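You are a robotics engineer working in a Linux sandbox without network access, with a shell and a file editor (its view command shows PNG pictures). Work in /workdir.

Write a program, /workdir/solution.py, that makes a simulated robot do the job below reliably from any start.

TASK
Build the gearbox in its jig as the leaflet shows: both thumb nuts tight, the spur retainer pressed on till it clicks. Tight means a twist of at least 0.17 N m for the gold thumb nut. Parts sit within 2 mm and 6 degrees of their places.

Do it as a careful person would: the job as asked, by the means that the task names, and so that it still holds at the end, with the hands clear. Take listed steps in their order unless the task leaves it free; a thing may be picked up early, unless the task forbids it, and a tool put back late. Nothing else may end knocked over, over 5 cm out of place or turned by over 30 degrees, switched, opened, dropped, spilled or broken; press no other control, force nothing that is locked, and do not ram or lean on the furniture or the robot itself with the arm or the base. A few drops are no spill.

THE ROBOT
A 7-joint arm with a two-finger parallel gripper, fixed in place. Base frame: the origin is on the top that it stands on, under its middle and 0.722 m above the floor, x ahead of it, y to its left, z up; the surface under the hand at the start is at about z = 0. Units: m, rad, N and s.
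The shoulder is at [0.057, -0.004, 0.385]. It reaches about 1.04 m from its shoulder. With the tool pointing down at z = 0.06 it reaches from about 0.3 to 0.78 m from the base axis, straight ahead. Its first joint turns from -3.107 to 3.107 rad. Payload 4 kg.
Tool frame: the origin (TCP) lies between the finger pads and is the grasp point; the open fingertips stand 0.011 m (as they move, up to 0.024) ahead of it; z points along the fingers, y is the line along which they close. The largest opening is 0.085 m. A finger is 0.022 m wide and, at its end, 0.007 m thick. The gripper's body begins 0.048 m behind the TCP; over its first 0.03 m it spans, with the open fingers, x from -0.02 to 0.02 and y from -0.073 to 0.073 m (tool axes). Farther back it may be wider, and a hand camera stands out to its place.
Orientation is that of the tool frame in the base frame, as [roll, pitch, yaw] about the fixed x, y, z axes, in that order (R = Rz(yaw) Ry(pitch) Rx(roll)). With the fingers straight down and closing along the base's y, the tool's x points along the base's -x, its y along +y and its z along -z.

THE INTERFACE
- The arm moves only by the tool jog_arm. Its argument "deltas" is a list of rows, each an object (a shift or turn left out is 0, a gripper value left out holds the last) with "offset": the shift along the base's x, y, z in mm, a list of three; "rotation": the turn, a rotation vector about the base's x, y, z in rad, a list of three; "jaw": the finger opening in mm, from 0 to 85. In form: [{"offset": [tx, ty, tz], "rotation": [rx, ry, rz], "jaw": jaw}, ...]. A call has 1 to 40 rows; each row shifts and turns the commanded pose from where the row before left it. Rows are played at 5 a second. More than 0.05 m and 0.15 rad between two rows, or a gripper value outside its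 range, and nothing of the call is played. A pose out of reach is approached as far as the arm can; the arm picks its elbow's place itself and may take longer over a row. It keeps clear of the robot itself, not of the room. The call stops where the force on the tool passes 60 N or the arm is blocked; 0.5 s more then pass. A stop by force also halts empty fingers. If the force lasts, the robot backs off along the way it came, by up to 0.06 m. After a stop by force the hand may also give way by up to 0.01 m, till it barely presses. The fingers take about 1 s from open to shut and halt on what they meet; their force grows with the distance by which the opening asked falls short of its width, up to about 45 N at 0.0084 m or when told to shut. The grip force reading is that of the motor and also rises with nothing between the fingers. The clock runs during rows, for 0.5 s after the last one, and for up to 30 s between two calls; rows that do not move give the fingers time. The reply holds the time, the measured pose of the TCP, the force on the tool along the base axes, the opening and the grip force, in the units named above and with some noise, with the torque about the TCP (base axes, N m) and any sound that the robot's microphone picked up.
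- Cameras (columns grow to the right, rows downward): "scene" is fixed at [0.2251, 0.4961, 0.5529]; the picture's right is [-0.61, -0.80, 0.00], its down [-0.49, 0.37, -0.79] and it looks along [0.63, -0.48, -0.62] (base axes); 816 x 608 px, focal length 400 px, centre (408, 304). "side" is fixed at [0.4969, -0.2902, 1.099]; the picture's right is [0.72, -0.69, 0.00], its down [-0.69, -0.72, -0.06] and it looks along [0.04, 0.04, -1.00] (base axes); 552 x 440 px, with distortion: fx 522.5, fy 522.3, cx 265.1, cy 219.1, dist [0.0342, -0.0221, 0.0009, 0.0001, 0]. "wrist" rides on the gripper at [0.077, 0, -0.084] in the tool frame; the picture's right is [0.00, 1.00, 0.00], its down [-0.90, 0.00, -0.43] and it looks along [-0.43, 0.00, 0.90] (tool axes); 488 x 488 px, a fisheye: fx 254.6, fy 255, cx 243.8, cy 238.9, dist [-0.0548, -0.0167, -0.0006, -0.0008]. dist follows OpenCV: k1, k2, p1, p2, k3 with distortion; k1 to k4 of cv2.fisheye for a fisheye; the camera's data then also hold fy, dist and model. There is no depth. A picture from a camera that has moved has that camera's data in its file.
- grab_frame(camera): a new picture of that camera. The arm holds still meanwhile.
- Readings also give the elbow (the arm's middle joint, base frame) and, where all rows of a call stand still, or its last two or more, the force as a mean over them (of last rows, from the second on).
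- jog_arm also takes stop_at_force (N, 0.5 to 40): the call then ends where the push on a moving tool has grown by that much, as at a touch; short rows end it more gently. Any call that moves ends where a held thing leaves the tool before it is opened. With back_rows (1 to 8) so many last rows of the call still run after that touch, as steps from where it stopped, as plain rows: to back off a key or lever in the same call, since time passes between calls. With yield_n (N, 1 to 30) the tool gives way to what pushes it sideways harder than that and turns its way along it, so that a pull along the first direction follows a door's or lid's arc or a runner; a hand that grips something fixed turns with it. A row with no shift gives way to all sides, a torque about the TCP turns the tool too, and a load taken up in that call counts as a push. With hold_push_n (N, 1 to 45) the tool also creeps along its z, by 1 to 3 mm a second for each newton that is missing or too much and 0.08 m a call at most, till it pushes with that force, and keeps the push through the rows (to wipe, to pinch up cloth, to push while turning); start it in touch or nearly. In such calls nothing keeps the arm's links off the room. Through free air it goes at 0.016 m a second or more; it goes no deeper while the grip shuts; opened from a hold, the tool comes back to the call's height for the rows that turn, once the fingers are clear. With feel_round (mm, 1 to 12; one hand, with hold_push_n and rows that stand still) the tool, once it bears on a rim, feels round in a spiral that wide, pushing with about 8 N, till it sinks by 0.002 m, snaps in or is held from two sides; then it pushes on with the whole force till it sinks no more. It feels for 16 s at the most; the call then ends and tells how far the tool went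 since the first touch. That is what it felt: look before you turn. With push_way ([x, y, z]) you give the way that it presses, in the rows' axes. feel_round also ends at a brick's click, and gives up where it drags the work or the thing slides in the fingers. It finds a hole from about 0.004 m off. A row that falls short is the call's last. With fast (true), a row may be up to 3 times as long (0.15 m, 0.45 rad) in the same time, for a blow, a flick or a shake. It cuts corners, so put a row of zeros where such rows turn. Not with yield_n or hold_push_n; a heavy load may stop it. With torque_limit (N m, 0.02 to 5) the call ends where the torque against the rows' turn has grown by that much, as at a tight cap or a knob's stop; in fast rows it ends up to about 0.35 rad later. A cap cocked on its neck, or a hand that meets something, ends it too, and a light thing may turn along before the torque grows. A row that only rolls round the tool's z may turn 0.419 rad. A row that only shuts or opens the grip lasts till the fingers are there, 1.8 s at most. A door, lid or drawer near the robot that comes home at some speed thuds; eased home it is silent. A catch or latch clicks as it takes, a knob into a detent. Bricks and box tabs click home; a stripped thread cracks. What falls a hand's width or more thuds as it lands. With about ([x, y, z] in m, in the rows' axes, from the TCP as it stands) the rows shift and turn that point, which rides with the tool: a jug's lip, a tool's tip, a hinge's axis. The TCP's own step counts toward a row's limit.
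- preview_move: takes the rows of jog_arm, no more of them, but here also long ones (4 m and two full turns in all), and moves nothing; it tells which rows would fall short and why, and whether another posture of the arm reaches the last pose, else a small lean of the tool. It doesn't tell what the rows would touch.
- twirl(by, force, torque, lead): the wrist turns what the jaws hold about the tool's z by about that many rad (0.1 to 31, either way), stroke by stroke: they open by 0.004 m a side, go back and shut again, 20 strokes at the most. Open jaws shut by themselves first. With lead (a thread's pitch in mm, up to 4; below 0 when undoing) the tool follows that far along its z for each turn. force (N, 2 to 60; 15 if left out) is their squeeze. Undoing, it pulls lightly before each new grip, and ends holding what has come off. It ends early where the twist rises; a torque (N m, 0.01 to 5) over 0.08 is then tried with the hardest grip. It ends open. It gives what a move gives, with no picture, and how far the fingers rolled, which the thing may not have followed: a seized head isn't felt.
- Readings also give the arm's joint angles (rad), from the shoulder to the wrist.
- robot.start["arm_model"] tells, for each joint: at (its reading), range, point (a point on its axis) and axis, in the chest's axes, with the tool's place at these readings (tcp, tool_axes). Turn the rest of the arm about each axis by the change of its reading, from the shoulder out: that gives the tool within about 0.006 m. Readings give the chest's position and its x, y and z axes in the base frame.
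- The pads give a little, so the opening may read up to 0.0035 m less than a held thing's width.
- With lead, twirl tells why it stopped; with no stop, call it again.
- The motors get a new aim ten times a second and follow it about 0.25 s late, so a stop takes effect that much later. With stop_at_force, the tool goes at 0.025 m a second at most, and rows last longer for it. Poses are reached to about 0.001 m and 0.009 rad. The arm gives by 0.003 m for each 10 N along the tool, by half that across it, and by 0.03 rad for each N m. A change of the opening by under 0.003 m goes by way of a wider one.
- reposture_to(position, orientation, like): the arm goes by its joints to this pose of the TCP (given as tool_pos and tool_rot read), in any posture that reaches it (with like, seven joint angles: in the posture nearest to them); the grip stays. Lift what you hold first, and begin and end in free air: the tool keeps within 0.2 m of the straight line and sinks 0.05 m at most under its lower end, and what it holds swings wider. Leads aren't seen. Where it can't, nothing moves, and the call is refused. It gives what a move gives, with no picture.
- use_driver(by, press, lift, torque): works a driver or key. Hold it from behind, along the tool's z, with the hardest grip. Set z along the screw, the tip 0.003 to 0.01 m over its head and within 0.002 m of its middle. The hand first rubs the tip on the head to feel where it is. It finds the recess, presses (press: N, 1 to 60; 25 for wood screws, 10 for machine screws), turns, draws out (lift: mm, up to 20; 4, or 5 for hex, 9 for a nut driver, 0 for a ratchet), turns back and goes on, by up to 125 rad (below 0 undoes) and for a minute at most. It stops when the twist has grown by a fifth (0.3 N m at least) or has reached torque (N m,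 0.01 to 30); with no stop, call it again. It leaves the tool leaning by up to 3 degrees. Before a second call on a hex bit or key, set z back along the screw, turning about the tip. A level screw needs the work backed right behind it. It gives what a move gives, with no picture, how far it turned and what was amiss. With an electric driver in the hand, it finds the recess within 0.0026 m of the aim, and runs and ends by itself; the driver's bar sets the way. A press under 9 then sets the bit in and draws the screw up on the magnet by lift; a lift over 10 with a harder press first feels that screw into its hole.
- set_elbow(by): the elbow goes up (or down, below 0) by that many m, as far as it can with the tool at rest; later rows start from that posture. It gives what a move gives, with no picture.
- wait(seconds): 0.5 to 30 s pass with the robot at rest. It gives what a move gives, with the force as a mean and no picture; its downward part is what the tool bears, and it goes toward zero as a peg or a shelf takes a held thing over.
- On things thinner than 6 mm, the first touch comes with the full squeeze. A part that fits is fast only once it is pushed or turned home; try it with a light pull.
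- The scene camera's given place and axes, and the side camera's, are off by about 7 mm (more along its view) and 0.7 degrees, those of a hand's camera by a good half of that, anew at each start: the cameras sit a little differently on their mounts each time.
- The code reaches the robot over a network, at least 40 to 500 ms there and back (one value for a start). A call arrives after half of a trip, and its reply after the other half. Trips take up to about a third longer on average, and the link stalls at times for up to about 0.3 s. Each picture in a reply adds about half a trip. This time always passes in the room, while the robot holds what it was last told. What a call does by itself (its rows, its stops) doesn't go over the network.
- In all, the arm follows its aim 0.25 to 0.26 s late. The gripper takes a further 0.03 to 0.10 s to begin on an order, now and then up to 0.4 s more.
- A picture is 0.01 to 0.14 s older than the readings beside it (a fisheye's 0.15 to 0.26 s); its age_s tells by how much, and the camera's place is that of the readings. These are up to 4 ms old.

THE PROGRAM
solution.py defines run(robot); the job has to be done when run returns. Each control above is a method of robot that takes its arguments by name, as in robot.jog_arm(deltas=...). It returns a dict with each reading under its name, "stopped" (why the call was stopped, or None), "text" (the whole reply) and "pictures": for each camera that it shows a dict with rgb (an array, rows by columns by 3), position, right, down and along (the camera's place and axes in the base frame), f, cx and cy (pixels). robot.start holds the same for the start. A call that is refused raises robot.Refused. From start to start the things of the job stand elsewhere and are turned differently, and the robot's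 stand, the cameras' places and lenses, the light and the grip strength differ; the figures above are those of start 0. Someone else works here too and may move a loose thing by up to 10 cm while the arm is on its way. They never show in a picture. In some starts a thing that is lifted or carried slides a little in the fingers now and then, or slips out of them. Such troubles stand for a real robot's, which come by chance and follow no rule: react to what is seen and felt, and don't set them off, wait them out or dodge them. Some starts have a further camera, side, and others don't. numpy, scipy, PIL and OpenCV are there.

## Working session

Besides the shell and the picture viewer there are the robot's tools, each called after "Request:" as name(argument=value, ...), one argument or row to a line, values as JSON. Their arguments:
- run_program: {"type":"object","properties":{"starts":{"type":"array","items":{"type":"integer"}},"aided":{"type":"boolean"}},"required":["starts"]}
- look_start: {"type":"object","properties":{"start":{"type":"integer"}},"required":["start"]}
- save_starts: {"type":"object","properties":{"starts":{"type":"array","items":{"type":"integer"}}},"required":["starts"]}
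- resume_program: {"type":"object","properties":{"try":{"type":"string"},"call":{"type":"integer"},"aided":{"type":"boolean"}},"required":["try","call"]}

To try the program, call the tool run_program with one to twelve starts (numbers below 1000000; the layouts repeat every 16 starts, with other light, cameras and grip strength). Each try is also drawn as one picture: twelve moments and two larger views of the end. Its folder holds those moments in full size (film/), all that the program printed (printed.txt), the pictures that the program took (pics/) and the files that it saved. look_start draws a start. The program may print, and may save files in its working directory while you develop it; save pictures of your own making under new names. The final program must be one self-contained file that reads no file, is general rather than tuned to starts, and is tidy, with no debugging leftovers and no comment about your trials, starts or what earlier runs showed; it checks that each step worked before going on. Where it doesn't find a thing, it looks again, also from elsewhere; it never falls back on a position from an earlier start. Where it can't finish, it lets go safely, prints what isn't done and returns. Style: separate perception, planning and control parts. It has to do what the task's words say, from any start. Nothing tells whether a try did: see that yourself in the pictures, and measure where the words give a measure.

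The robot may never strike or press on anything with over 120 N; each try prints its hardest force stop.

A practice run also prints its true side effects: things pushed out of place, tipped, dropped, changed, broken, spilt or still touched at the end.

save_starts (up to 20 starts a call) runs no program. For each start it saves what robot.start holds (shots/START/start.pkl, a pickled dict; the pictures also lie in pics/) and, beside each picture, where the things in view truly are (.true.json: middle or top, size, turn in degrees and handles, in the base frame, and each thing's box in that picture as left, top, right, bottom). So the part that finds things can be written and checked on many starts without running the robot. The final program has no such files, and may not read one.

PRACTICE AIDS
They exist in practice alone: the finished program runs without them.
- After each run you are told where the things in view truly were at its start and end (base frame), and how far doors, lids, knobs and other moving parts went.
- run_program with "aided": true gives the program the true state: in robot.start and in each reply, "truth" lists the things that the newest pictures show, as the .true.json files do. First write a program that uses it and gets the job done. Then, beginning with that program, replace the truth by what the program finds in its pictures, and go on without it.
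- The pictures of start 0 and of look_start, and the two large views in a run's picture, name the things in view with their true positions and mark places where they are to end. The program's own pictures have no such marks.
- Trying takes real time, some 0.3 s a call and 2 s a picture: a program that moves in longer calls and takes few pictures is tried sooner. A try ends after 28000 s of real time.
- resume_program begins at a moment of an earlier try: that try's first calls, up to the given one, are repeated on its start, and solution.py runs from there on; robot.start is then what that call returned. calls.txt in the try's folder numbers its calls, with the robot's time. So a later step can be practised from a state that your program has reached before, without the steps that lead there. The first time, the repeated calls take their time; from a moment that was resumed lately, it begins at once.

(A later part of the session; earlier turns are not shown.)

```bash
cd /workdir && cat src/m_plan.py src/n_grasp.py
```

```text
# ======================================================================================
# Planning: postures, clearances, routes and viewpoints
# ======================================================================================


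def posture(tool):
    """Joint angles that reach a tool pose with the elbow straight up, or None."""
    wrist = tool.p - HAND * tool.axis - SHOULDER
    span = norm(wrist)
    bend = (span ** 2 - UPPER_ARM ** 2 - FOREARM ** 2) / (2 * UPPER_ARM * FOREARM)
    if not np.cos(2.49) < bend < np.cos(0.14):
        return None
    base, elbow = bearing_of(wrist), np.arccos(bend)
    shoulder = np.arccos(wrist[2] / span) - np.arctan2(FOREARM * np.sin(elbow), UPPER_ARM + FOREARM * bend)
    rest = rot(-(shoulder + elbow) * Y) @ rot(-base * UP) @ tool.R
    swing = np.arctan(rest[1, 2] / (rest[0, 2] + 1e-12)) if abs(rest[1, 2]) > 0.02 else 0.0
    rest = rot(-swing * UP) @ rest
    pitch = np.arctan2(rest[0, 2], rest[2, 2])
    roll = wrap(np.pi - bearing_of((rot(-pitch * Y) @ rest)[:, 0]))
    joints = np.array([base, shoulder, 0, elbow, -swing, pitch, roll])
    return joints if abs(base) < 2.3 and abs(shoulder) < 2.1 and abs(pitch) < 1.9 and abs(roll) < 2.85 else None


def strain(joints):
    """How awkward a posture is: near a joint's end, stretched, or with the wrist's axes in line."""
    return (ramp(abs(joints[6]), 2.2, 2.85) + ramp(joints[3], 0.55, 0.1) + ramp(joints[3], 2.38, 2.5)
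            + 2 * ramp(abs(joints[4]), 0.5, 1.3) * ramp(abs(joints[5]), 0.6, 0.2))


class Linkage:
    """Forward kinematics from the robot's own arm model."""

    def __init__(self, start):
        model, chest = start["arm_model"], np.array(start["chest position"])
        self.at, self.axes = np.array(model["at"]), np.array(model["axis"])
        self.points = (np.array(model["point"]) + chest) * 1000
        self.tool = Pose((np.array(model["tcp"]) + chest) * 1000, np.array(model["tool_axes"]).T)

    def place(self, joints):
        """The tool's pose and the elbow's position."""
        moved = Pose()
        for index, (turn, point) in enumerate(zip(rot(self.axes * (joints - self.at)[:, None]), self.points)):
            moved = moved @ Pose(point - turn @ point, turn)
            if index == 3:
                elbow = moved(point)
        return moved @ self.tool, elbow


def box_gaps(points, boxes):
    """For each box, the distance to the nearest of the points."""
    if not len(points):
        return np.full(len(boxes), np.inf)
    outside = np.maximum(boxes[:, :1] - points, points - boxes[:, 1:])
    return np.sqrt((np.maximum(outside, 0) ** 2).sum(-1).min(1))


def lowest(tool, boxes):
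    """For each box, the height of its lowest corner."""
    return tool.p[2] + (boxes * tool.R[2]).min(1).sum(1)


def segment_gap(points, start, end):
    """The distance from a line segment to the nearest of the points."""
    way = unit(end - start)
    along = np.clip((points - start) @ way, 0, norm(end - start))
    return norm(points - start - along[:, None] * way).min(initial=np.inf)


class Space:
    """What the hand must keep clear of: all below a floor, a cloud on the things, and poses that failed."""

    def __init__(self, cloud, floor=0.0, shunned=()):
        self.floor, self.shunned = floor, shunned
        self.points = joined([ROBOT_STAND, ROBOT_MARGIN, cloud]).astype(np.float32)
        self.tall = cloud[cloud[:, 2] > 80]

    def effort(self, tool):
        """The strain of reaching a pose; infinite where the arm can't or shouldn't."""
        joints = posture(tool)
        if joints is None or any(tool.is_near(other, 60, 0.25) for other in self.shunned):
            return np.inf
        elbow = SHOULDER + rot(joints[0] * UP) @ rot(joints[1] * Y) @ UP * UPPER_ARM
        return strain(joints) if self.forearm_room(tool, elbow) > 15 else np.inf

    def gaps(self, tool, boxes, within=30.0):
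        """Each box's distance from the things, counted up to `within`."""
        points = tool.local(self.points)
        near = ((points > boxes.min((0, 1)) - within) & (points < boxes.max((0, 1)) + within)).all(1)
        return np.minimum(box_gaps(points[near].astype(np.float32), boxes.astype(np.float32)), within)

    def room(self, tool, boxes):
        """The hand's distance from the things, or half that from the floor."""
        return min(self.gaps(tool, boxes).min(), (lowest(tool, boxes).min() - self.floor) / 2)

    def forearm_room(self, tool, elbow):
        return segment_gap(self.tall, tool.p - HAND * tool.axis, elbow) - 55


def stopovers(tool):
    """Poses higher up or nearer the robot by way of which a pose may be left or reached."""
    out = at_height(tool.p - SHOULDER, 0)
    heading = bearing_of(np.cross(UP, tool.R[:, 1]))
    poses = [tool.turned(turn * UP, tool.p).shifted(rise * UP)
             for rise, turn in ((30, 0), (70, 0), (100, -0.6), (100, 0.6), (130, 0), (220, 0))]
    poses.append(tool.shifted(-90 * tool.axis))
    for reach, z in ((min(norm(out), 600), 170), (400, 330)):
        poses.append(Pose(at_height(SHOULDER + unit(out) * max(reach, 330), z), attitude(heading)))
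    return poses


def plan_route(linkage, space, joints, start, goal, boxes, margin=14.0):
    """The shortest clear chain of joint moves to the goal, as poses, or None."""
    margins = [min(margin, space.room(end, boxes) - 3) for end in (start, goal)]
    poses = [start, goal] + [pose for pose in stopovers(start) + stopovers(goal)[::-1]
                             if space.effort(pose) < np.inf and space.room(pose, boxes) >= margin]
    angles = [joints] + [posture(pose) for pose in poses[1:]]
    known = {}

    def is_clear(a, b):
        if (a, b) not in known:
            need = min([margins[end] for end in (a, b) if end < 2], default=margin)
            sweep = abs(angles[b] - angles[a]) @ [800, 600, 300, 500, 200, 300, 100]
            places = map(linkage.place, np.linspace(angles[a], angles[b], int(sweep / 30) + 3)[1:-1])
            known[a, b] = all(space.room(tool, boxes) >= max(need, 1.0) and space.forearm_room(tool, elbow) > 10
                              for tool, elbow in places)
        return known[a, b]

    def length(chain):
        return sum(norm(poses[a].p - poses[b].p) + 60 * abs(angles[a] - angles[b]).max() + 40
                   for a, b in zip(chain, chain[1:]))

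    chains = [(0, *via, 1) for count in (0, 1, 2) for via in itertools.combinations(range(2, len(poses)), count)]
    for chain in sorted(chains, key=length):
        if all(is_clear(a, b) for a, b in zip(chain, chain[1:])):
            return [poses[index] for index in chain[1:]]
    return None


def cheapest(options, penalty):
    """The least of (cost, option) once `penalty(option)` is added to each cost."""
    least, best = np.inf, None
    for cost, option in sorted(options, key=lambda entry: entry[0]):
        if cost >= least:
            break
        cost += penalty(option)
        if cost < least:
            least, best = cost, option
    return least, best


def view_penalty(space, tool, target):
    effort = space.effort(tool)
    if effort == np.inf or space.room(tool, hand_boxes(OPEN, 20)) < 12:
        return np.inf
    return effort + 3 * (segment_gap(joined([space.tall, ROBOT_STAND]), tool(NOMINAL_MOUNT.p), target) < 15)


def plan_view(space, target, distance, roll, side, slant, taken):
    """A clear tool pose whose camera sees the target slanting from a side, and not as the views `taken` do."""
    known = [unit(target - view.pose.p) for view in taken]
    wish = np.cos(slant) * UP + np.sin(slant) * rot(side * UP) @ X
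    outward = bearing_of(target - SHOULDER)
    options = []
    for turn, lean in itertools.product(np.radians(np.arange(-150, 151, 30)), np.radians(np.arange(-45, 76, 15))):
        axes = attitude(outward + turn, lean)
        for off, stretch in itertools.product(np.radians([-30, -15, 0, 15]), (1.0, 1.25, 1.6)):
            ray = axes @ [np.sin(off), 0, np.cos(off)]
            cost = (4 * norm(ray + wish) + 0.7 * abs(lean) + abs(off + 0.26) + 3 * (stretch - 1)
                    + 0.25 * abs(turn - roll) + 10 * sum(max(0.45 - norm(ray - other), 0) for other in known))
            options.append((cost, Pose(target - ray * distance * stretch - axes @ NOMINAL_MOUNT.p, axes)))
    return cheapest(options, lambda tool: view_penalty(space, tool, target))[1]


# ======================================================================================
# Planning: grips and places
# ======================================================================================

STANDOFF = 45.0                 # the straight last stretch to a grip
SPARE_OPENING = 10.0
SEATED = 1.5                    # how far over its place a part may be felt to stop


@dataclass(frozen=True, eq=False)
class Grip:
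    hold: Hold
    pose: Pose                  # of the tool in the part's frame

    @property
    def lean(self):
        return np.pi - self.pose.tilt

    @property
    def pinch(self):
        """The middle between the fingertips, in the tool frame."""
        return (tip_reach(self.hold.width) - 4) * UP


def closed_grip(hold, pose):
    """The grip once the pads, closing from a tool pose in the part's frame, have centred and squared the part."""
    pose = pose.turned(np.cross(pose.R[:, 1], unit(at_height(pose.R[:, 1], 0))), pose(Grip(hold, pose).pinch))
    return Grip(hold, pose.shifted(pose.local(hold.x * X)[1] * pose.R[:, 1]))


def contact_length(grip):
    """How much of the hold's line lies on a finger's pad."""
    hold = grip.hold
    x, _, z = grip.pose.local(np.arange(hold.low, hold.high, 0.25)[:, None] * UP + hold.x * X).T
    return 0.25 * np.sum((abs(x) < PAD_HALF_WIDTH) & (abs(z - tip_reach(hold.width) + 18) < 18))


@lru_cache
def grips(kind):
    """All ways to take hold of a kind of part, as (cost, grip)."""
    found = []
    leans = np.radians(np.r_[-140:141:10, 45, 55, 65] if kind.is_round else np.r_[-60:61:10, 45, 55, 65])
    for hold_rank, hold in enumerate(kind.holds):
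        boxes = hand_boxes(hold.width + SPARE_OPENING, hold.width + 4)
        for (rank, tip), lean, offset, side in itertools.product(enumerate(hold.tips), leans, (0, -5, 5, -9, 9),
                                                                 spokes(hold.sides)):
            height = tip + PAD_HALF_WIDTH * abs(np.sin(lean)) + offset * np.sin(lean) + 2 * np.cos(lean)
            anchor = np.array([hold.x, 0, height if abs(lean) < 1.3 else (hold.low + hold.high) / 2])
            axes = attitude(bearing_of(side), lean)
            grip = Grip(hold, Pose(anchor - axes @ [offset, 0, tip_reach(hold.width) - 2], axes))
            contact = contact_length(grip)
            if contact >= 3.5 and box_gaps(grip.pose.local(kind.cloud), boxes).min() > 0.3:
                found.append((1.5 * hold_rank + 0.6 * rank + 2.5 * abs(lean) + 0.08 * abs(offset)
                              + 0.4 * max(hold.firm - contact, 0) + abs(side[1]), grip))
    return found


def spins(pose, count=36):
    """A pose turned about its own axis, beginning in the plane of its tilt or, if level, of the arm."""
    sideways = unit(np.cross(UP, pose.axis if 0.05 < pose.tilt < 3.09 else pose.p - SHOULDER))
    ahead = unit(np.cross(sideways, pose.axis))
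    axes = np.c_[ahead, np.cross(pose.axis, ahead), pose.axis]
    return [Pose(pose.p, axes @ rot(bearing_of(way) * UP)) for way in spokes(count)]


def overturned(kind):
    return Pose(kind.height * UP, rot(np.pi * X))


def equals(kind, pose):
    """The poses in which a part takes up the same room."""
    return spins(pose) if kind.is_round else [pose]


def grip_penalty(space, tool, hold, way_out):
    """How tight it is for the hand to grip or let go at a pose, and to come and go along `way_out`."""
    boxes = hand_boxes(hold.width + SPARE_OPENING, hold.width)
    if (lowest(tool, boxes) < HAND_CLEARANCES - 0.8).any():
        return np.inf
    penalty = max(space.effort(tool), space.effort(tool.shifted(STANDOFF * way_out)))
    for out in (0, 0.4 * STANDOFF, STANDOFF):
        if penalty < np.inf:
            spare = space.gaps(tool.shifted(out * way_out), boxes, 20.0) - HAND_CLEARANCES
            penalty += ramp(spare.min(), 12, 0) ** 2 if spare.min() >= 0 else np.inf
    return penalty


def plan_handhold(space, poses, grip, tool, taking):
    """Of a part's possible poses, the easiest for taking or leaving it with a grip, as (cost, pose)."""
    def penalty(pose):
        hand = pose @ grip.pose
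        return grip_penalty(space, hand if taking else hand.shifted(2.5 * UP), grip.hold, -hand.axis if taking else UP)

    return cheapest([(0.25 * tool.angle_to(pose @ grip.pose), pose) for pose in poses], penalty)


@dataclass(frozen=True)
class Transfer:
    part: Part
    grip: Grip
    source: Pose                # of the part
    goal: Pose
    building: bool              # the goal is in the gearbox


def plan_transfer(space, part, goals, tool, building=False):
    """The best way to take a part so that it can be left in one of the goal poses, or None."""
    sources, transfers = equals(part.kind, part.pose), {}
    if part.kind.reversible and part.pose.tilt > 1:
        sources += spins(part.pose @ overturned(part.kind))

    def penalty(grip):
        taking, source = plan_handhold(space, sources, grip, tool, True)
        if source is None:
            return np.inf
        leaving, goal = plan_handhold(space, goals, grip, source @ grip.pose, False)
        transfers[grip] = Transfer(part, grip, source, goal, building)
        return 0.4 * (taking + leaving)

    options = [(cost, grip) for cost, grip in grips(part.kind) if not building or suits_building(part.kind, grip)]
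    return transfers.get(cheapest(options, penalty)[1]) if goals else None


def free_spots(bench, part, yaw=0.0, count=2):
    """Places on the bare table, within easy reach, where a part can be set down at a yaw."""
    spots, rim = bench.bare_table, Pose(R=rot(yaw * UP))(part.kind.widest.rim[0][::3])
    things = at_height(joined([bench.cloud(part), ROBOT_STAND]), 0)
    room = distances(spots[:, None] + np.r_[rim, rim / 3], np.unique(things.round(), axis=0)).min(1, initial=np.inf)
    cost = (4 * ramp(room, 70, 10) + 3 * ramp(abs(norm(spots - at_height(SHOULDER, 0)) - 450), 80, 200)
            + norm(spots - part.middle) / 500 + np.where(room > 8, 0, np.inf))
    found = []
    while len(found) < count and cost.min(initial=np.inf) < np.inf:
        found.append(spots[cost.argmin()])
        cost[norm(spots - found[-1]) < 80] = np.inf
    return found


def resting_places(bench, space, part):
    """Sets of poses for setting a part down: upright, else lying so that it can be stood up, else as it is."""
    kind = part.kind
    if not kind.is_round:
        yield [level_pose(*spot, yaw) for yaw in map(bearing_of, spokes(12)) for spot in free_spots(bench, part, yaw)]
        return
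    spots = free_spots(bench, part, count=5 if part.pose.tilt > 1 else 2)
    upright = [pose for spot in spots for pose in spins(Pose(spot), 12)]
    yield upright
    if part.pose.tilt > 1:
        lying = [resting(kind, spot, bearing_of(spot - SHOULDER) + turn, kind.rests[0])
                 for spot in spots[:2] for turn in (-1.57, 1.57)]
        yield [pose for other in lying if plan_transfer(space, other, upright, other.pose)
               for pose in spins(other.pose, 12)]
    if part.pose.tilt > 3:
        yield [pose @ overturned(kind) for pose in upright]


def plan_move(bench, space_without, part, place, tool):
    """The next transfer for a part: into its place, else to where it is handier, else of a neighbour in its way."""
    if part.pose.tilt < 0.05:
        if transfer := plan_transfer(space_without(part), part, equals(part.kind, place), tool, building=True):
            return transfer
    neighbours = [other for other in bench.neighbours(part, part.middle) if other not in bench.built]
    for thing in [part] + sorted(neighbours, key=lambda other: distances(part.middle, other.cloud)):
        space = space_without(thing)
        for goals in resting_places(bench, space, thing):
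            if transfer := plan_transfer(space, thing, goals, tool):
                return transfer
    return None


def load_boxes(kind, grip):
    """A held part as boxes in the tool frame."""
    points = grip.pose.local(kind.cloud)
    cells = np.floor(points[:, 0] / 30 + 0.5) * 100 + np.floor(points[:, 2] / 30 + 0.5)
    return [[points[cells == cell].min(0), points[cells == cell].max(0)] for cell in np.unique(cells)]


def suits_building(kind, grip):
    """Whether a grip is upright and firm enough to put the part into its place with it."""
    return grip.lean <= (0.01 if kind is NUT else 0.72) and contact_length(grip) > grip.hold.firm - 9


def pressing_grip(kind, home, cloud):
    """Where to press on a part that is home, and how, with the fingers astride whatever stands out of it."""
    middle = kind.holds[0].x * X
    top = Pose(home(at_height(middle, kind.cloud[norm((kind.cloud - middle)[:, :2]) < 16, 2].max())))
    standing_out = norm((cloud[cloud[:, 2] > top.p[2] - 1.5] - top.p)[:, :2])
    opening = 2 * standing_out[standing_out < 7].max(initial=-2.5) + 5
    return top, Grip(Hold(opening, 0, 0, ()), Pose(tip_reach(opening) * UP, attitude(0)))


def is_in_place(part, place, proud):
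    """Whether a part stands on its station, no higher than it may before it is fastened."""
    *aside, over = part.pose.p - place.p
    skew = part.pose.tilt if part.kind.is_round else part.pose.angle_to(place)
    return skew < 0.1 and norm(aside) < 3 and -2 < over < proud + SEATED
```

```bash
cd /workdir && cat src/p_arm.py src/r_scout.py
```

```text
# ======================================================================================
# Control: the arm
# ======================================================================================


class Trouble(Exception):
    """A step did not work out."""


class Unreachable(Trouble):
    """The arm can't get to a pose."""


class Dropped(Trouble):
    """The part is no longer between the fingers."""


class Arm:
    """Moves the robot and keeps its latest readings."""

    def __init__(self, robot):
        self.robot = robot
        self.linkage = Linkage(robot.start)
        self.camera = Camera(robot.start["pictures"]["wrist"])
        self.read(robot.start)
        self.aim = self.came_from = self.tool
        self.held_width = 0.0
        self.heard_click = False
        self.shunned = []       # poses that did not work out

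    def read(self, reply):
        self.reply = reply
        self.tool = Pose(np.array(reply["tool_pos"]) * 1000, Rotation.from_euler("xyz", reply["tool_rot"]).as_matrix())
        self.joints = np.array(reply["joint angles"])
        self.force = np.array(reply.get("mean force", reply["force"]))
        self.opening = reply["opening"] * 1000

    def call(self, control, aim=None, **arguments):
        """Runs a control of the robot that is meant to leave the commanded pose at `aim`."""
        self.came_from = self.tool
        try:
            self.read(getattr(self.robot, control)(**arguments))
        except self.robot.Refused as refusal:
            raise Unreachable(f"{control} was refused: {refusal}") from None
        self.heard_click |= any(sound in self.reply["text"] for sound in ("click", "snap"))
        cut_short = self.reply["stopped"] or "out of reach" in self.reply["text"]
        self.aim = self.tool if aim is None or cut_short else aim
        if self.held_width and ("left the tool" in self.reply["text"] or self.opening < self.held_width / 2):
            self.held_width = 0.0
            raise Dropped("it slipped out of the fingers")

    def line(self, goal, step=20.0, rest=0, **options):
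        """A straight move in rows of `step`, with `rest` still rows at its end."""
        shift, turn = goal.p - self.aim.p, rotvec(goal.R @ self.aim.R.T)
        count = int(np.clip(np.ceil(max(norm(shift) / step, norm(turn) / 0.1)), 1, 40 - rest))
        rows = [{"offset": (shift / count).tolist(), "rotation": (turn / count).tolist()}] * count
        self.call("jog_arm", goal, deltas=rows + [{}] * rest, **options)

    def shift(self, offset, **options):
        self.line(self.aim.shifted(offset), **options)

    def steer(self, goal, **options):
        """A straight move that makes up for the joints' present lag."""
        self.line(Pose(goal.p + self.aim.p - self.tool.p, goal.R @ self.tool.R.T @ self.aim.R), **options)

    def creep(self, goal, tolerance=0.45):
        """Closes in on a pose in shrinking steps; False if something is touched on the way."""
        start = self.tool.p - goal.p
        for gap in [gap for gap in (8, 3, 1) if gap < norm(start)] + [0] * 3:
            self.steer(goal.shifted(gap * unit(start)), step=5, rest=1, stop_at_force=6)
            if self.reply["stopped"]:
                return False
            if self.tool.is_near(goal, tolerance, 0.008):
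                break
        return True

    def touch(self, goal, force=3.0):
        """Goes slowly toward a pose until something is met."""
        self.steer(goal, step=1.2, stop_at_force=force)

    def press(self, force, seconds=2.0, **options):
        self.call("jog_arm", deltas=[{}] * round(5 * seconds), hold_push_n=force, push_way=[0, 0, -1], **options)

    def jaw(self, opening):
        self.held_width = 0.0
        if abs(opening - self.opening) > 1.5:
            self.call("jog_arm", self.aim, deltas=[{"jaw": float(np.clip(opening, 0, OPEN))}, {}])

    def grasp(self, width):
        """Shuts the fingers; True if they hold something of that width."""
        self.jaw(0)
        self.held_width = width if -4 < self.opening - width < 2.5 else 0.0
        return bool(self.held_width)

    def swing(self, goal):
        """A move by the joints that ends with the elbow up."""
        try:
            self.call("reposture_to", goal, position=(goal.p / 1000).tolist(), like=posture(goal).tolist(),
                      orientation=Rotation.from_matrix(goal.R).as_euler("xyz").tolist())
        except Unreachable:
            self.shunned.append(goal)
            raise
        if not self.tool.is_near(goal, 15, 0.1):
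            self.shunned.append(goal)
            self.line(self.tool.shifted(40 * UP))
            raise Unreachable("the arm was held up on its way")

    def travel(self, goal, space, load=()):
        """Goes to a pose by a route that keeps the hand and its load clear."""
        boxes = np.array([*hand_boxes(self.opening), *load])
        route = posture(goal) is not None and plan_route(self.linkage, space, self.joints, self.tool, goal, boxes)
        if not route:
            self.shunned.append(goal)
            raise Unreachable("there is no clear way for the arm")
        for pose in route:
            self.swing(pose)

    def look(self):
        self.call("wait", self.aim, seconds=0.5)
        rgb = self.robot.grab_frame(camera="wrist")["pictures"]["wrist"]["rgb"]
        return View(self.camera, np.ascontiguousarray(rgb), self.tool, self.opening)


# ======================================================================================
# Control: looking round
# ======================================================================================

SEARCH_ORDER = (COVER, SPUR, SLIPPER, BLUE_BEARING, RED_BEARING, RETAINER, NUT, DIFF, SHAFT, CASE, IDLER, PIN)
HIGH_SURVEY = ((0, 110), (270, 110), (270, -130), (0, -130), (-270, -130), (-270, 110))     # in the jig's frame
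LOW_SURVEY = [(x * side, y) for y, side in ((140, 1), (-30, -1), (-200, 1)) for x in (-330, -110, 110, 330)]


class Scout:
    """Takes the hand camera to where it can see, and keeps the bench up to date."""

    def __init__(self, arm, bench):
        self.arm, self.bench = arm, bench
        self.floor = CEILING - 10       # the hand stays over what isn't mapped yet
        self.overview = []
        self.pairs, self.surveyed = [], []      # stereo pictures, and the places that they look at
        self.gearbox_views = []         # taken since the gearbox was last touched

    def space(self, without=None):
        return Space(self.bench.cloud(without), self.floor, self.arm.shunned)

    def view_from(self, pose):
        """The picture from a tool pose in a list, which is empty if the arm can't go there."""
        try:
            self.arm.travel(pose, self.space())
        except Unreachable:
            return []
        return [self.arm.look()]

    def view(self, target, distance, side=0.0, slant=0.0, taken=()):
        for _ in range(5):
            pose = plan_view(self.space(), target, distance, self.arm.joints[6], side, slant, taken)
            if pose is None:
                break
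            if views := self.view_from(pose):
                return views
        return []

    def map_bench(self):
        """Finds the jig, the tall things and the parts, and calibrates the camera."""
        bench = self.bench
        self.arm.line(Pose(at_height(self.arm.aim.p, 335), self.arm.aim.R), step=30)
        bench.jig = self.find_jig()
        self.map_heights([bench.jig([x, y, -JIG_HEIGHT]) for x, y in HIGH_SURVEY])
        self.floor = 50.0
        self.overview = [first for first, _ in self.pairs] + self.calibrate()
        bench.obstacles = find_obstacles(self.pairs)
        self.take_stock()
        self.floor = 0.0

    def find_jig(self):
        share, _, jig = spot_jig(self.arm.look())
        ahead = bearing_of(self.arm.tool.p - SHOULDER)
        bearings = sorted(np.radians([-80, -48, -16, 16, 48, 80]), key=lambda bearing: abs(bearing - ahead))
        for reach, bearing in itertools.product((400, 540), bearings):
            if share > 0.7:
                break
            place = at_height(SHOULDER + rot(bearing * UP) @ X * reach, 335)
            for view in self.view_from(Pose(place, attitude(bearing, 0.2))):
                share, jig = max((share, jig), spot_jig(view)[::2], key=lambda found: found[0])
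        if share < 0.45:
            raise Trouble("the jig was not found")
        return jig

    def map_heights(self, places):
        """Finds the tall things round some places from pairs of pictures."""
        for place in places:
            for first in self.view(place, 410):
                aside = first.tool.R[:, 1]
                self.arm.shift(aside * np.copysign(40, aside @ (first.tool.p - SHOULDER)))
                self.pairs.append((first, self.arm.look()))
        self.surveyed += places
        self.bench.obstacles = find_obstacles(self.pairs)

    def calibrate(self):
        """Fits the camera's mount to pictures of the jig's outline from several sides, and gives those pictures."""
        jig, traces = self.bench.jig, []
        for skew in (0.0, 0.7):
            for turn, height, side in ((-1.6, 180, 60), (-1.6, 85, 0), (0, 85, -30), (0, 180, -60),
                                       (1.6, 85, 30), (1.6, 180, 0)):
                axes = attitude(bearing_of(jig.p - SHOULDER) + turn + skew)
                pose = Pose(jig.p + height * UP + axes @ [-55, side, 0], axes)
                if self.space().room(pose, hand_boxes(OPEN)) > 12:
                    for view in self.view_from(pose):
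                        share, pixels, _ = spot_jig(view, jig)
                        traces += [(view, pixels)] * bool(share > 0.4)
            if len(traces) >= 5:
                mount, jig, misfit = calibrate(self.arm.camera, traces, jig)
                if misfit < 0.3:
                    self.arm.camera.remount(mount)
                    self.bench.jig = self.bench.gearbox = jig
                    return [view for view, _ in traces]
        raise Trouble("the camera could not be calibrated on the jig")

    def take_stock(self):
        bench, doubtful = self.bench, []
        mosaic = Mosaic(self.overview, bench.obstacles, bench.jig.p, 540)
        bench.fixtures = joined([bench.jig(JIG_CLOUD), find_rack(mosaic, self.overview, bench.jig)])
        for part in sorted(bench.parts, key=lambda part: SEARCH_ORDER.index(part.kind)):
            for sighting in bench.sightings(part, mosaic, self.overview)[:1]:
                part.pose, part.score = sighting.pose, sighting.score
            if part.score < LIKELY or part.pose.tilt > 0.05 or part.kind.colour not in HUES:
                doubtful.append(part)
        for part in doubtful:
            self.search(part, thorough=False)
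        things = joined([bench.fixtures, at_height(ROBOT_STAND / 3, 0), *(part.cloud for part in bench.others())])
        bench.bare_table = joined([find_bare_table(mosaic, things), [at_height(p.middle, 0) for p in bench.others()]])

    def inspect(self, part, guess):
        """Looks at a place from two or three sides; True if the part is there, which then has its pose."""
        target, distance = guess.middle, 130 + 0.8 * part.kind.radius
        inward = bearing_of(SHOULDER - target)
        if distances(target, self.surveyed) > 220:
            self.map_heights([target, target + 80 * rot(inward * UP) @ X])
        part.pose = guess.pose
        views = self.view(target, distance)
        for side in (inward + 0.9, inward - 1.2):
            views += self.view(target, distance, side, 0.6, views)
            if len(views) < 2:
                continue
            fit = self.bench.best_fit(part, guess, views, 10)
            if fit.score > FAINT and norm((fit.middle - target)[:2]) > 8:
                fit = self.bench.best_fit(part, fit, views, 10)
            fit.score = min(fit.score, prominence(fit, views) + 0.05)
            if fit.score > CERTAIN or fit.score < 0.15:
                break
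        if len(views) < 2 or fit.score < LIKELY:
            part.pose, part.score = None, 0.0
            return False
        part.pose, part.score = fit.pose, fit.score
        return True

    def sweeps(self, near, thorough):
        """Ever more pictures of the table: sets of views with the middle and half the size of what they cover."""
        jig = self.bench.jig
        if near is not None and thorough:
            yield self.view(near, 280) + self.view(near, 260, bearing_of(SHOULDER - near) + 1.2, 0.5), near, 240
        yield self.overview, jig.p, 540
        for distance, slant in ((250, 0.0), (300, 0.45))[:1 + thorough]:
            self.overview = [view for x, y in LOW_SURVEY
                             for view in self.view(jig([x, y, -JIG_HEIGHT]), distance, jig.yaw - 1.5, slant)]
            yield self.overview, jig.p, 540
        if thorough:
            places = [at_height(SHOULDER + 520 * rot(bearing * UP) @ X, 0) for bearing in np.linspace(-1.8, 1.8, 8)]
            yield [view for place in places for view in self.view(place, 410)], SHOULDER, 850

    def search(self, part, thorough=True):
        """Looks for a part where it was last, then round there, then all over the table; True if found."""
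        tried = [] if part.pose is None else [part.middle]
        if tried and part.misses < 3 and self.inspect(part, Part(part.kind, part.pose)):
            return True
        part.pose, part.misses = None, 0
        for views, middle, half in self.sweeps(tried[0] if tried else None, thorough):
            if not views:
                continue
            sightings = self.bench.sightings(part, Mosaic(views, self.bench.obstacles, middle, half), views)
            for guess in [fit for fit in sightings if all(norm(fit.middle - place) > 8 for place in tried)][:3]:
                tried.append(guess.middle)
                if self.inspect(part, guess):
                    return True
        return False

    def refit(self, part, views, reach, least=LIKELY):
        """Measures a part anew near its place; False, and no change, if it isn't seen there."""
        fit = fit_anew(part, views, reach, self.bench.neighbours(part, part.middle))
        if fit.score > least and part.pose.tilt < 0.05:
            part.pose = fit.pose
        return fit.score > least

    def confirm(self, part):
        """Measures a part and its loose neighbours from where the hand is."""
        views = [self.arm.look()]
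        for other in self.bench.neighbours(part, part.middle):
            if other not in self.bench.built and other.kind.colour in HUES:
                self.refit(other, views, 4)
        return self.refit(part, views, 6, 0.24)

    def view_gearbox(self, count):
        """Measures the gearbox, which is to have so many parts in it, from the side and from above."""
        target = self.bench.gearbox([0, 0, STEPS[count - 1].z])
        if norm(self.arm.tool.p - target) < 160:
            views = [self.arm.look()]
        else:
            views = self.view(target, 160, bearing_of(SHOULDER - target) + 0.9, 0.5)
        views += self.view(target, 150, taken=views)
        if not (views and self.bench.fit_gearbox(count, views)):
            raise Trouble("the gearbox does not look as it should")
        self.gearbox_views = views

    def measure_place(self, step):
        """Where exactly a step's part belongs."""
        if self.bench.built and not self.gearbox_views:
            self.view_gearbox(len(self.bench.built))
        return self.bench.fit_place(step, self.gearbox_views)

    def check_seated(self, part):
        """Looks whether the part that was just put in has stayed there."""
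        part.score, part.disturbed = 0.0, True
        self.view_gearbox(len(self.bench.built) + 1)
        if not self.refit(part, self.gearbox_views, 2, FAINT):
            raise Trouble("it is not seen in its place")
        part.score = CERTAIN
```

```bash
cd /workdir && cat src/t_fitter.py src/x_job.py dev/hook.py dev/stress.py dev/rd.py
```

```text
# ======================================================================================
# Control: handling the parts
# ======================================================================================

NUT_PITCH = 1.0
NUT_ROUNDS = [(20, 0.25)] * 2 + [(45, 0.25)] + [(45, 0.21)] * 4     # squeeze and torque; less torque if the pads slip
LIGHT_PUSH, RETAINER_PUSH = 9.0, 30.0


class Fitter:
    """Fetches the parts and builds them in."""

    def __init__(self, arm, bench, scout):
        self.arm, self.bench, self.scout = arm, bench, scout
        self.part = self.grip = None    # what is in the hand

    @property
    def held_pose(self):
        return self.arm.tool @ self.grip.pose.inverse()

    def build_in(self, step):
        """Does one step of the leaflet, trying again where something goes wrong."""
        self.arm.shunned.clear()
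        self.arm.heard_click = False
        patience = 8.0
        while patience > 0:
            part = self.choose(step.kind)
            try:
                if part.score < LIKELY and not self.scout.search(part):
                    patience, part.disturbed = patience - 3, True
                    raise Trouble("it was not found")
                if self.advance(part, step):
                    self.bench.built.append(part)
                    return
                patience -= 0.5
            except Trouble as trouble:
                print(f"{step.kind.name}: {trouble}")
                patience -= 0.3 if isinstance(trouble, Unreachable) else 1
                part.setbacks += 1
                self.empty_hand()
        raise Trouble(f"the {step.kind.name} could not be built in")

    def choose(self, kind):
        """The handiest loose part of a kind."""
        def bother(part):
            if part.pose is None:
                return 3000
            hemmed_in = distances(part.cloud, self.bench.cloud(part)).min() < 5
            return norm(part.middle - self.bench.jig.p) + 1000 * (hemmed_in + part.setbacks // 2)

        return min((part for part in self.bench.parts if part.kind is kind and part not in self.bench.built),
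                   key=lambda part: (not part.disturbed, bother(part)))

    def advance(self, part, step):
        """Works on a part; True if it is then built in, False if it has only been made handier."""
        place, over = self.scout.measure_place(step), np.inf
        if not is_in_place(part, place, step.proud):
            transfer = self.fetch(part, place)
            if not transfer.building:
                self.set_down([transfer.goal])
                return False
            over = self.seat(step, transfer.goal)
            self.scout.check_seated(part)
        home = Pose(at_height(part.pose.p, place.p[2]), place.R)
        if step.kind is NUT:
            self.tighten(part, home)
        if step.proud or over > SEATED:
            self.press_home(part, home)
        return True

    def fetch(self, wanted, place):
        """Picks up a part, or one that is in its way; gives the plan for it."""
        arm, scout = self.arm, self.scout
        for _ in range(4):
            transfer = plan_move(self.bench, scout.space, wanted, place, arm.tool)
            if transfer is None:
                break
            part, hold, hand = transfer.part, transfer.grip.hold, transfer.source @ transfer.grip.pose
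            part.pose = transfer.source
            arm.jaw(hold.width + SPARE_OPENING)
            arm.travel(hand.shifted(-STANDOFF * hand.axis), scout.space())
            if not scout.confirm(part):
                part.score = 0.0
                scout.search(part)
                raise Trouble(f"the {part.kind.name} is not where it was seen")
            hand = part.pose @ transfer.grip.pose
            if grip_penalty(scout.space(part), hand, hold, -hand.axis) < np.inf:
                self.take(part, hold, hand)
                return transfer
        arm.shunned.clear()
        wanted.score = 0.0
        raise Trouble("there is no room to take hold of it")

    def take(self, part, hold, hand):
        arm, standoff = self.arm, self.arm.aim
        reached = arm.creep(hand) or arm.tool.is_near(hand, 1.5, 0.05)
        if not (reached and arm.grasp(hold.width)):
            part.score, part.disturbed, part.misses = 0.0, True, part.misses + 1
            arm.shunned += [] if reached else [hand]
            arm.jaw(hold.width + SPARE_OPENING)
            arm.line(standoff)
            raise Trouble("the fingers did not get hold of it" if reached else "the hand met something on the way")
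        self.part, self.grip, part.misses = part, closed_grip(hold, part.pose.inverse() @ arm.tool), 0
        space, boxes = self.scout.space(part), np.array([*hand_boxes(hold.width), *load_boxes(part.kind, self.grip)])
        ways = [way for way in (UP, -hand.axis) if posture(hand.shifted(STANDOFF * way)) is not None]
        way = max(ways, key=lambda way: min(space.gaps(hand.shifted(STANDOFF * way), boxes).min(), 10))
        arm.shift(STANDOFF * way, step=12)

    def carry(self, goal, height):
        """Brings the held part to a height over a pose; False if a long part has swung far in the fingers."""
        arm, part, grip = self.arm, self.part, self.grip
        arm.travel((goal @ grip.pose).shifted(height * UP), self.scout.space(part), load_boxes(part.kind, grip))
        if part.kind.is_round:
            return True
        fit = fit_held(Part(part.kind, self.held_pose), arm.look(), arm.tool(grip.pinch))
        swing = fit.pose.angle_to(self.held_pose)
        if swing < 0.15:
            self.grip = Grip(grip.hold, fit.pose.inverse() @ arm.tool)
        return swing < 0.15

    def let_go(self):
        arm = self.arm
        self.part.pose, width = self.held_pose, self.grip.hold.width
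        self.part = self.grip = None
        arm.jaw(width + SPARE_OPENING - 2)
        arm.shift(STANDOFF * UP, step=12)

    def set_down(self, goals):
        """Leaves the held part on the table in one of the poses."""
        arm, part = self.arm, self.part
        goal = plan_handhold(self.scout.space(part), goals, self.grip, arm.tool, False)[1] or goals[0]
        self.carry(goal, 35)
        arm.touch((goal @ self.grip.pose).shifted(-8 * UP))
        self.let_go()
        part.pose, part.score, part.disturbed = Pose(at_height(part.pose.p, goal.p[2]), goal.R), 0.0, False

    def put_aside(self):
        self.set_down(next(resting_places(self.bench, self.scout.space(self.part), self.part)) or [self.part.pose])

    def empty_hand(self):
        """After a trouble, sets down what is still held or notes where it fell."""
        for _ in range(4):
            if self.part is None or not self.arm.held_width:
                break
            try:
                self.put_aside()
            except Trouble as trouble:
                print(f"{self.part.kind.name}: {trouble}")
        if self.part is not None:
            part, came_from = self.part, self.arm.came_from.p - self.arm.tool.p
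            if self.arm.held_width:
                self.arm.touch(Pose(at_height(self.arm.tool.p, 0), self.arm.tool.R))
            self.let_go()
            part.pose = level_pose(*(part.pose.p + came_from / 2)[:2], 0, part.pose.yaw)
            part.score, part.disturbed = 0.0, True

    def seat(self, step, goal):
        """Puts the held part into its place and lets go; gives how far over its place it was felt to stop."""
        arm, part = self.arm, self.part
        entry = goal.shifted(step.entry * UP)
        if not self.carry(entry, 20):
            raise Trouble("it has swung in the fingers")
        hover, hand, self.scout.gearbox_views = arm.aim, goal @ self.grip.pose, []
        arm.creep(hand.shifted((step.entry + 5) * UP), 0.35)
        self.sink(hand, step.proud)
        *aside, over = arm.tool.p - hand.p
        missed_thread = step.kind is NUT and over < SEATED
        missed_boss = step.kind is PIN and norm(aside) > 3
        if missed_thread or missed_boss or over > step.guided:
            arm.line(Pose(at_height(arm.aim.p, hover.p[2]), arm.aim.R), step=5)
            if missed_thread:
                self.put_aside()
                part.pose, part.score = part.pose @ overturned(NUT), CERTAIN
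            raise Trouble("it is upside down" if missed_thread else "it did not go into its place")
        self.let_go()
        part.pose = goal.shifted(at_height(np.array(aside) / 2, step.proud * (over > SEATED)))
        return over

    def sink(self, hand, proud):
        """Lowers the held part, feeling for the way in where it catches more than `proud` of its place."""
        arm = self.arm
        arm.touch(hand.shifted(-3 * UP))
        for _ in range(3):
            caught_at = arm.tool.p[2]
            if caught_at - hand.p[2] < proud + SEATED:
                break
            arm.press(LIGHT_PUSH, feel_round=3)
            arm.shift(3 * UP)
            arm.touch(Pose(at_height(arm.tool.p, hand.p[2] - 3), arm.tool.R), 5)
            if arm.tool.p[2] > caught_at - 1.5:
                break

    def stand_over(self, part, home, grip, opening):
        """Brings the empty hand over a part; gives the tool pose of that grip once the part is home."""
        arm = self.arm
        pose = plan_handhold(self.scout.space(part), spins(home), grip, arm.tool, True)[1]
        if pose is None:
            raise Unreachable("there is no room for the hand over it")
        hand, self.scout.gearbox_views = pose @ grip.pose, []
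        arm.jaw(opening)
        if not arm.tool.is_near(hand.shifted(STANDOFF * UP), 15, 0.3):
            arm.travel(hand.shifted(STANDOFF * UP), self.scout.space())
        return hand

    def tighten(self, nut, home):
        """Spins a nut down its stud until it takes the full torque."""
        arm, grip = self.arm, min(grips(NUT), key=lambda option: option[0])[1]
        opening, nut.score = grip.hold.width + SPARE_OPENING, 0.0
        hand = self.stand_over(nut, home, grip, opening)
        for squeeze, torque in NUT_ROUNDS:
            upright = rot(np.cross(arm.tool.axis, -UP)) @ arm.tool.R     # keeps the roll that the strokes left
            if not arm.creep(Pose(hand.p + 3 * UP, upright), 0.8):
                break
            arm.call("twirl", by=20, force=squeeze, torque=torque, lead=NUT_PITCH)
            if "stopped" in arm.reply["text"]:
                break
        outcome = arm.reply["text"]
        arm.jaw(opening)
        arm.shift(STANDOFF * UP, step=12)
        if "rose to the torque" not in outcome:
            raise Trouble("it did not come tight")

    def press_home(self, part, home):
        """Presses on a part with the fingertips and feels whether it stands at its right height."""
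        arm, (top, grip) = self.arm, pressing_grip(part.kind, home, self.bench.cloud(part))
        hand = self.stand_over(part, top, grip, grip.hold.width)
        arm.creep(hand.shifted(10 * UP), 1.0)
        arm.touch(hand.shifted(-4 * UP))
        arm.press(RETAINER_PUSH if part.kind is RETAINER else LIGHT_PUSH)
        if arm.tool.p[2] - hand.p[2] > SEATED:
            arm.press(2 * LIGHT_PUSH, feel_round=2)
        over = arm.tool.p[2] - hand.p[2]
        arm.shift(STANDOFF * UP, step=12)
        part.pose, part.score = home.shifted(over * UP), CERTAIN * (over > -SEATED - 1)
        if over > SEATED or not part.score:
            raise Trouble("it does not stand at its right height")
        if part.kind is RETAINER and not arm.heard_click:
            raise Trouble("it did not click")


# ======================================================================================
# The job
# ======================================================================================


def run(robot):
    arm, bench = Arm(robot), Bench(step.kind for step in STEPS)
    scout = Scout(arm, bench)
    fitter = Fitter(arm, bench, scout)
    try:
        scout.map_bench()
        for step in STEPS:
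            fitter.build_in(step)
        print("The gearbox is built.")
    except Trouble as trouble:
        missing = ", ".join(step.kind.name for step in STEPS[len(bench.built):])
        print(f"Stopped because {trouble}. Not built in: {missing}.")
    with suppress(Trouble):
        arm.shift(60 * UP)


# ---- dev hook ----
import pickle, time, sys, traceback, functools
np.set_printoptions(precision=1,suppress=True,linewidth=200)
cv2.setNumThreads(1)
class D: f=None; arm=None; truth=[]; n=0; bench=None; pk=None; fitter=None; last=None
def L(*a):
    if D.f is None: D.f=open('log.txt','w')
    print('%6.1f'%(D.arm.reply['t'] if D.arm else 0),*a,file=D.f,flush=True)
def PK(o):
    if D.pk is None: D.pk=open('shots.pkl','wb')
    pickle.dump(o,D.pk); D.pk.flush()
def err(part):
    if part.pose is None: return 'none'
    c=part.pose(part.kind.height/2*UP); T=[t for t in D.truth or [] if t['name']==part.kind.name and 'centre' in t]
    s='%s s%.2f at %s tilt %.0f'%(part.kind.name,part.score,c,np.degrees(part.pose.tilt))
    if not T: return s
    t=min(T,key=lambda t:norm(np.array(t['centre'])*1000-c))
    return s+' ERR %s ttilt %s'%(c-np.array(t['centre'])*1000,t['tilt'])+('' if part.kind.is_round else ' dyaw %.1f'%np.degrees(wrap(part.pose.yaw-np.radians(t['yaw']))))
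def state():
    b=D.bench; f=D.fitter
    return dict(parts=[(p.kind.name,None if p.pose is None else (p.pose.p,p.pose.R),p.score,p.disturbed) for p in b.parts],built=[b.parts.index(p) for p in b.built],
        held=None if f.part is None else (b.parts.index(f.part),f.part.kind.holds.index(f.grip.hold),f.grip.pose.p,f.grip.pose.R))
def around(cls,name,after=None,before=None):
    g=globals(); old=g[name] if cls is None else getattr(cls,name)
    def new(*a,**k):
        if before: before(*a,**k)
        r=old(*a,**k)
        if after: after(r,*a,**k)
        return r
    if cls is None: g[name]=new
    else: setattr(cls,name,new)
STD=('t:','tool_','force:','torque:','opening','grip_f','joint','elbow','chest','mean force')
class Spy:
    def __init__(s,r): s._r=r; s.start=r.start; s.Refused=r.Refused; s.calls=0
    def __getattr__(s,n):
        def f(**k):
            s.calls+=1
            try: r=getattr(s._r,n)(**k)
            except s._r.Refused as e: L('  REFUSED',n,k.get('position'),str(e)[:150]); raise
            if n=='grab_frame': D.truth=r.get('truth')
            else:
                x=[l for l in r['text'].split('\n') if l and not l.startswith(STD) and 'changed by as much' not in l]
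                if x: L('  >>',n,' / '.join(x).replace('; the commanded pose is now the measured one','')[:260],'F',r['force'],*(['q7 %.2f->%.2f'%(D.arm.joints[6],r['joint angles'][6]),'moved',np.array(r['tool_pos'])*1000-D.arm.tool.p,r['stopped']] if n=='twirl' else []))
                watch(n,r)
                if r['t']>LIMIT and not D.over: D.over=True; raise TimeoutError
            return r
        return f
LIMIT=2400; D.over=False; D.rel=None
def watch(n,r):
    f=D.fitter
    if f is None or f.part is None or not r.get('truth'): D.rel=None; return
    tool=Pose(np.array(r["tool_pos"])*1000,Rotation.from_euler("xyz",r["tool_rot"]).as_matrix())
    T=[t for t in r['truth'] if t['name']==f.part.kind.name and 'centre' in t]
    if not T: return
    t=min(T,key=lambda t:norm(np.array(t['centre'])*1000-tool.p)); rel=tool.local(np.array(t['centre'])*1000)
    if D.rel is None: D.rel=f.grip.pose.local(f.part.kind.height/2*UP)
    if norm(rel-D.rel)>1.6: L('  SLID',n,'t %.1f'%r['t'],rel-D.rel,'tilt',t['tilt'],'open %.1f'%(r['opening']*1000)); D.rel=rel
def _look(v,arm):
    tag='<'.join(f.name for f in traceback.extract_stack()[::-1] if f.name not in('new','_look','view_from','view','<listcomp>'))[:40]
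    PK(dict(n=D.n,png=cv2.imencode('.png',v.rgb)[1],tag=tag,p=v.tool.p,R=v.tool.R,opening=v.opening,truth=D.truth,t=arm.reply['t'],state=state(),call=arm.robot.calls)); v.n=D.n; D.n+=1
around(Arm,'look',_look)
def _init(r,f,arm,bench,scout): D.arm,D.bench,D.fitter=arm,bench,f; PK(dict(pic=arm.robot.start['pictures']['wrist'],start={k:v for k,v in arm.robot.start.items() if k!='pictures'}))
around(Fitter,'__init__',_init)
def _map(r,s):
    b=s.bench; m=s.arm.camera.mount; PK(dict(mount=(m.p,m.R),jig=(b.jig.p,b.jig.R),ob=b.obstacles,fx=b.fixtures,bare=b.bare_table)); L('mapped jig',b.jig.p,np.degrees(b.jig.yaw).round(1),'bare',len(b.bare_table),'cpu %.0f'%time.process_time())
around(Scout,'map_bench',_map); around(Scout,'take_stock',None,lambda s:_map(0,s))
around(Scout,'inspect',lambda r,s,p,g:L(' inspect #%d'%(D.n-1),p.kind.name,r,'guess',g.middle,'%.2f'%g.score,'|',err(D.last) if D.last else ''))
around(Bench,'best_fit',lambda r,*a:setattr(D,'last',r))
around(None,'fit_anew',lambda r,*a:setattr(D,'lvl',r))
around(Scout,'refit',lambda r,s,p,v,reach,*a:L('  refit #%d'%(D.n-1),sys._getframe(2).f_code.co_name,r,err(D.lvl)) if reach!=4 else 0)
around(None,'fit_level',lambda r,*a:setattr(D,'fl',r))
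around(Bench,'fit_gearbox',lambda r,b,n,v:L('  gearbox #%d'%(D.n-1),r,len(v),'s%.2f'%D.fl.score,'play',b.jig.local(D.fl.pose.p)[:2],err(Part(CASE,D.fl.pose)).split('tilt 0',1)[-1]))
around(Bench,'fit_place',lambda r,b,s,v:norm(r.p-b.place_of(s).p)<.6 or L('  place shift',r.p-b.place_of(s).p))
around(None,'fit_held',lambda r,p,v,*a:L('  held #%d'%v.n,'swing %.0f'%np.degrees(r.pose.angle_to(p.pose)),'s%.2f'%r.score,err(r).split('ERR')[-1]))
around(Fitter,'build_in',None,lambda f,s:L('=====',STEPS.index(s),s.kind.name,'call',f.arm.robot.calls,'cpu %.0f'%time.process_time()))
around(None,'plan_move',lambda r,b,s,p,*a:r and L(' plan','' if r.part is p else 'OTHER '+r.part.kind.name,'direct',r.building,'w',r.grip.hold.width,'lean %.0f'%np.degrees(r.grip.lean),'tip %.1f'%lowest(r.grip.pose,hand_boxes(r.grip.hold.width))[0],'q',posture(r.source@r.grip.pose)))
around(Arm,'creep',lambda r,a,g,*x:r and norm(a.tool.p-g.p)<1 or L('  creep',r,a.tool.p-g.p,'F',a.force))
around(Arm,'touch',lambda r,a,g,*x:L('  touch',a.tool.p-g.p,'F',a.force))
around(Arm,'press',lambda r,a,f,*x,**k:L('  press',f,k,a.tool.p,'F',a.force,'open %.1f'%a.opening))
around(Arm,'grasp',lambda r,a,w:L('  grasp',r,w,'%.1f'%a.opening,a.reply['grip_force'],'F',a.force))
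_print=print
def print(*a,**k):
    _print(*a,**k)
    if 'file' not in k: L('!!',*a)
_run=run
def run(robot):
    try: _run(Spy(robot))
    except TimeoutError: L('!! LIMIT')
    except Exception: L(traceback.format_exc()); raise
    finally: L('end cpu %.0f'%time.process_time())


# ---- stress harness: lets parts fall on the way, to practise the recovery ----
_carry=Fitter.carry; D.dropped=set(); D.rng=None; PDROP=0.3
def carry(self,goal,height):
    arm=self.arm; k=len(self.bench.built)
    if D.rng is None: D.rng=np.random.default_rng(int(abs(arm.camera.focal[0])*1000))
    if height==20 and k not in D.dropped:
        D.dropped.add(k)
        if D.rng.random()<PDROP:
            end=(goal@self.grip.pose).shifted(height*UP); frac=D.rng.uniform(.15,1.0); way=(end.p-arm.aim.p)*frac; way[2]=max(end.p[2]-arm.aim.p[2],0)
            boxes=np.array([*hand_boxes(arm.opening+12),*load_boxes(self.part.kind,self.grip)]); sp=self.scout.space(self.part)
            P=[arm.aim.shifted(at_height(way*f,way[2])) for f in np.linspace(0,1,12)]
            if all(posture(p) is not None and sp.room(p,boxes)>6 for p in P):
                arm.shift(way[2]*UP); n=max(int(norm(way[:2])/22),3); rows=[{'offset':(at_height(way,0)/n).tolist()} for i in range(n)]
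                rows[-1]['jaw']=float(min(arm.opening+12,85)); arm.held_width=0.0
                arm.call('jog_arm',None,deltas=rows); L('!! FORCED DROP',self.part.kind.name,'at',self.bench.jig.local(self.held_pose.p))
                raise Dropped('forced')
    return _carry(self,goal,height)
Fitter.carry=carry
import sys; sys.path.insert(0,'/workdir/dev')
from data import *
def read(path):
    f=open(path+'/shots.pkl','rb'); R=[]
    while True:
        try: R.append(pickle.load(f))
        except Exception: break
    cam=Camera(R[0]['pic']); M=[r for r in R if 'mount' in r]; info=M[-1] if M else {}; info['start']=R[0]['start']
    if M: cam.remount(Pose(*info['mount']))
    V=[]
    for r in R:
        if 'png' in r:
            v=View(cam,cv2.imdecode(r['png'],1),Pose(r['p'],r['R']),r['opening']); v.rec=r; v.tag=r['tag']; v.n=r['n']; V.append(v)
    return info,V
def bench_at(info,v):
    s=v.rec['state']; B=Bench(()); B.jig=Pose(*info['jig']); B.obstacles,B.fixtures,B.bare_table=info['ob'],info['fx'],info['bare']
    B.parts=[Part(KINDS[n],p and Pose(*p),sc,d) for n,p,sc,d in s['parts']]; B.built=[B.parts[i] for i in s['built']]
    held=None
    if s['held']:
        i,h,p,R=s['held']; held=(B.parts[i],Grip(B.parts[i].kind.holds[h],Pose(p,R)))
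    return B,held
def truth_of(v,part):
    c=part.pose(part.kind.height/2*UP); T=[t for t in v.rec['truth'] or [] if t['name']==part.kind.name]
    return min(T,key=lambda t:norm(np.array(t['centre'])*1000-c)) if T else None
```

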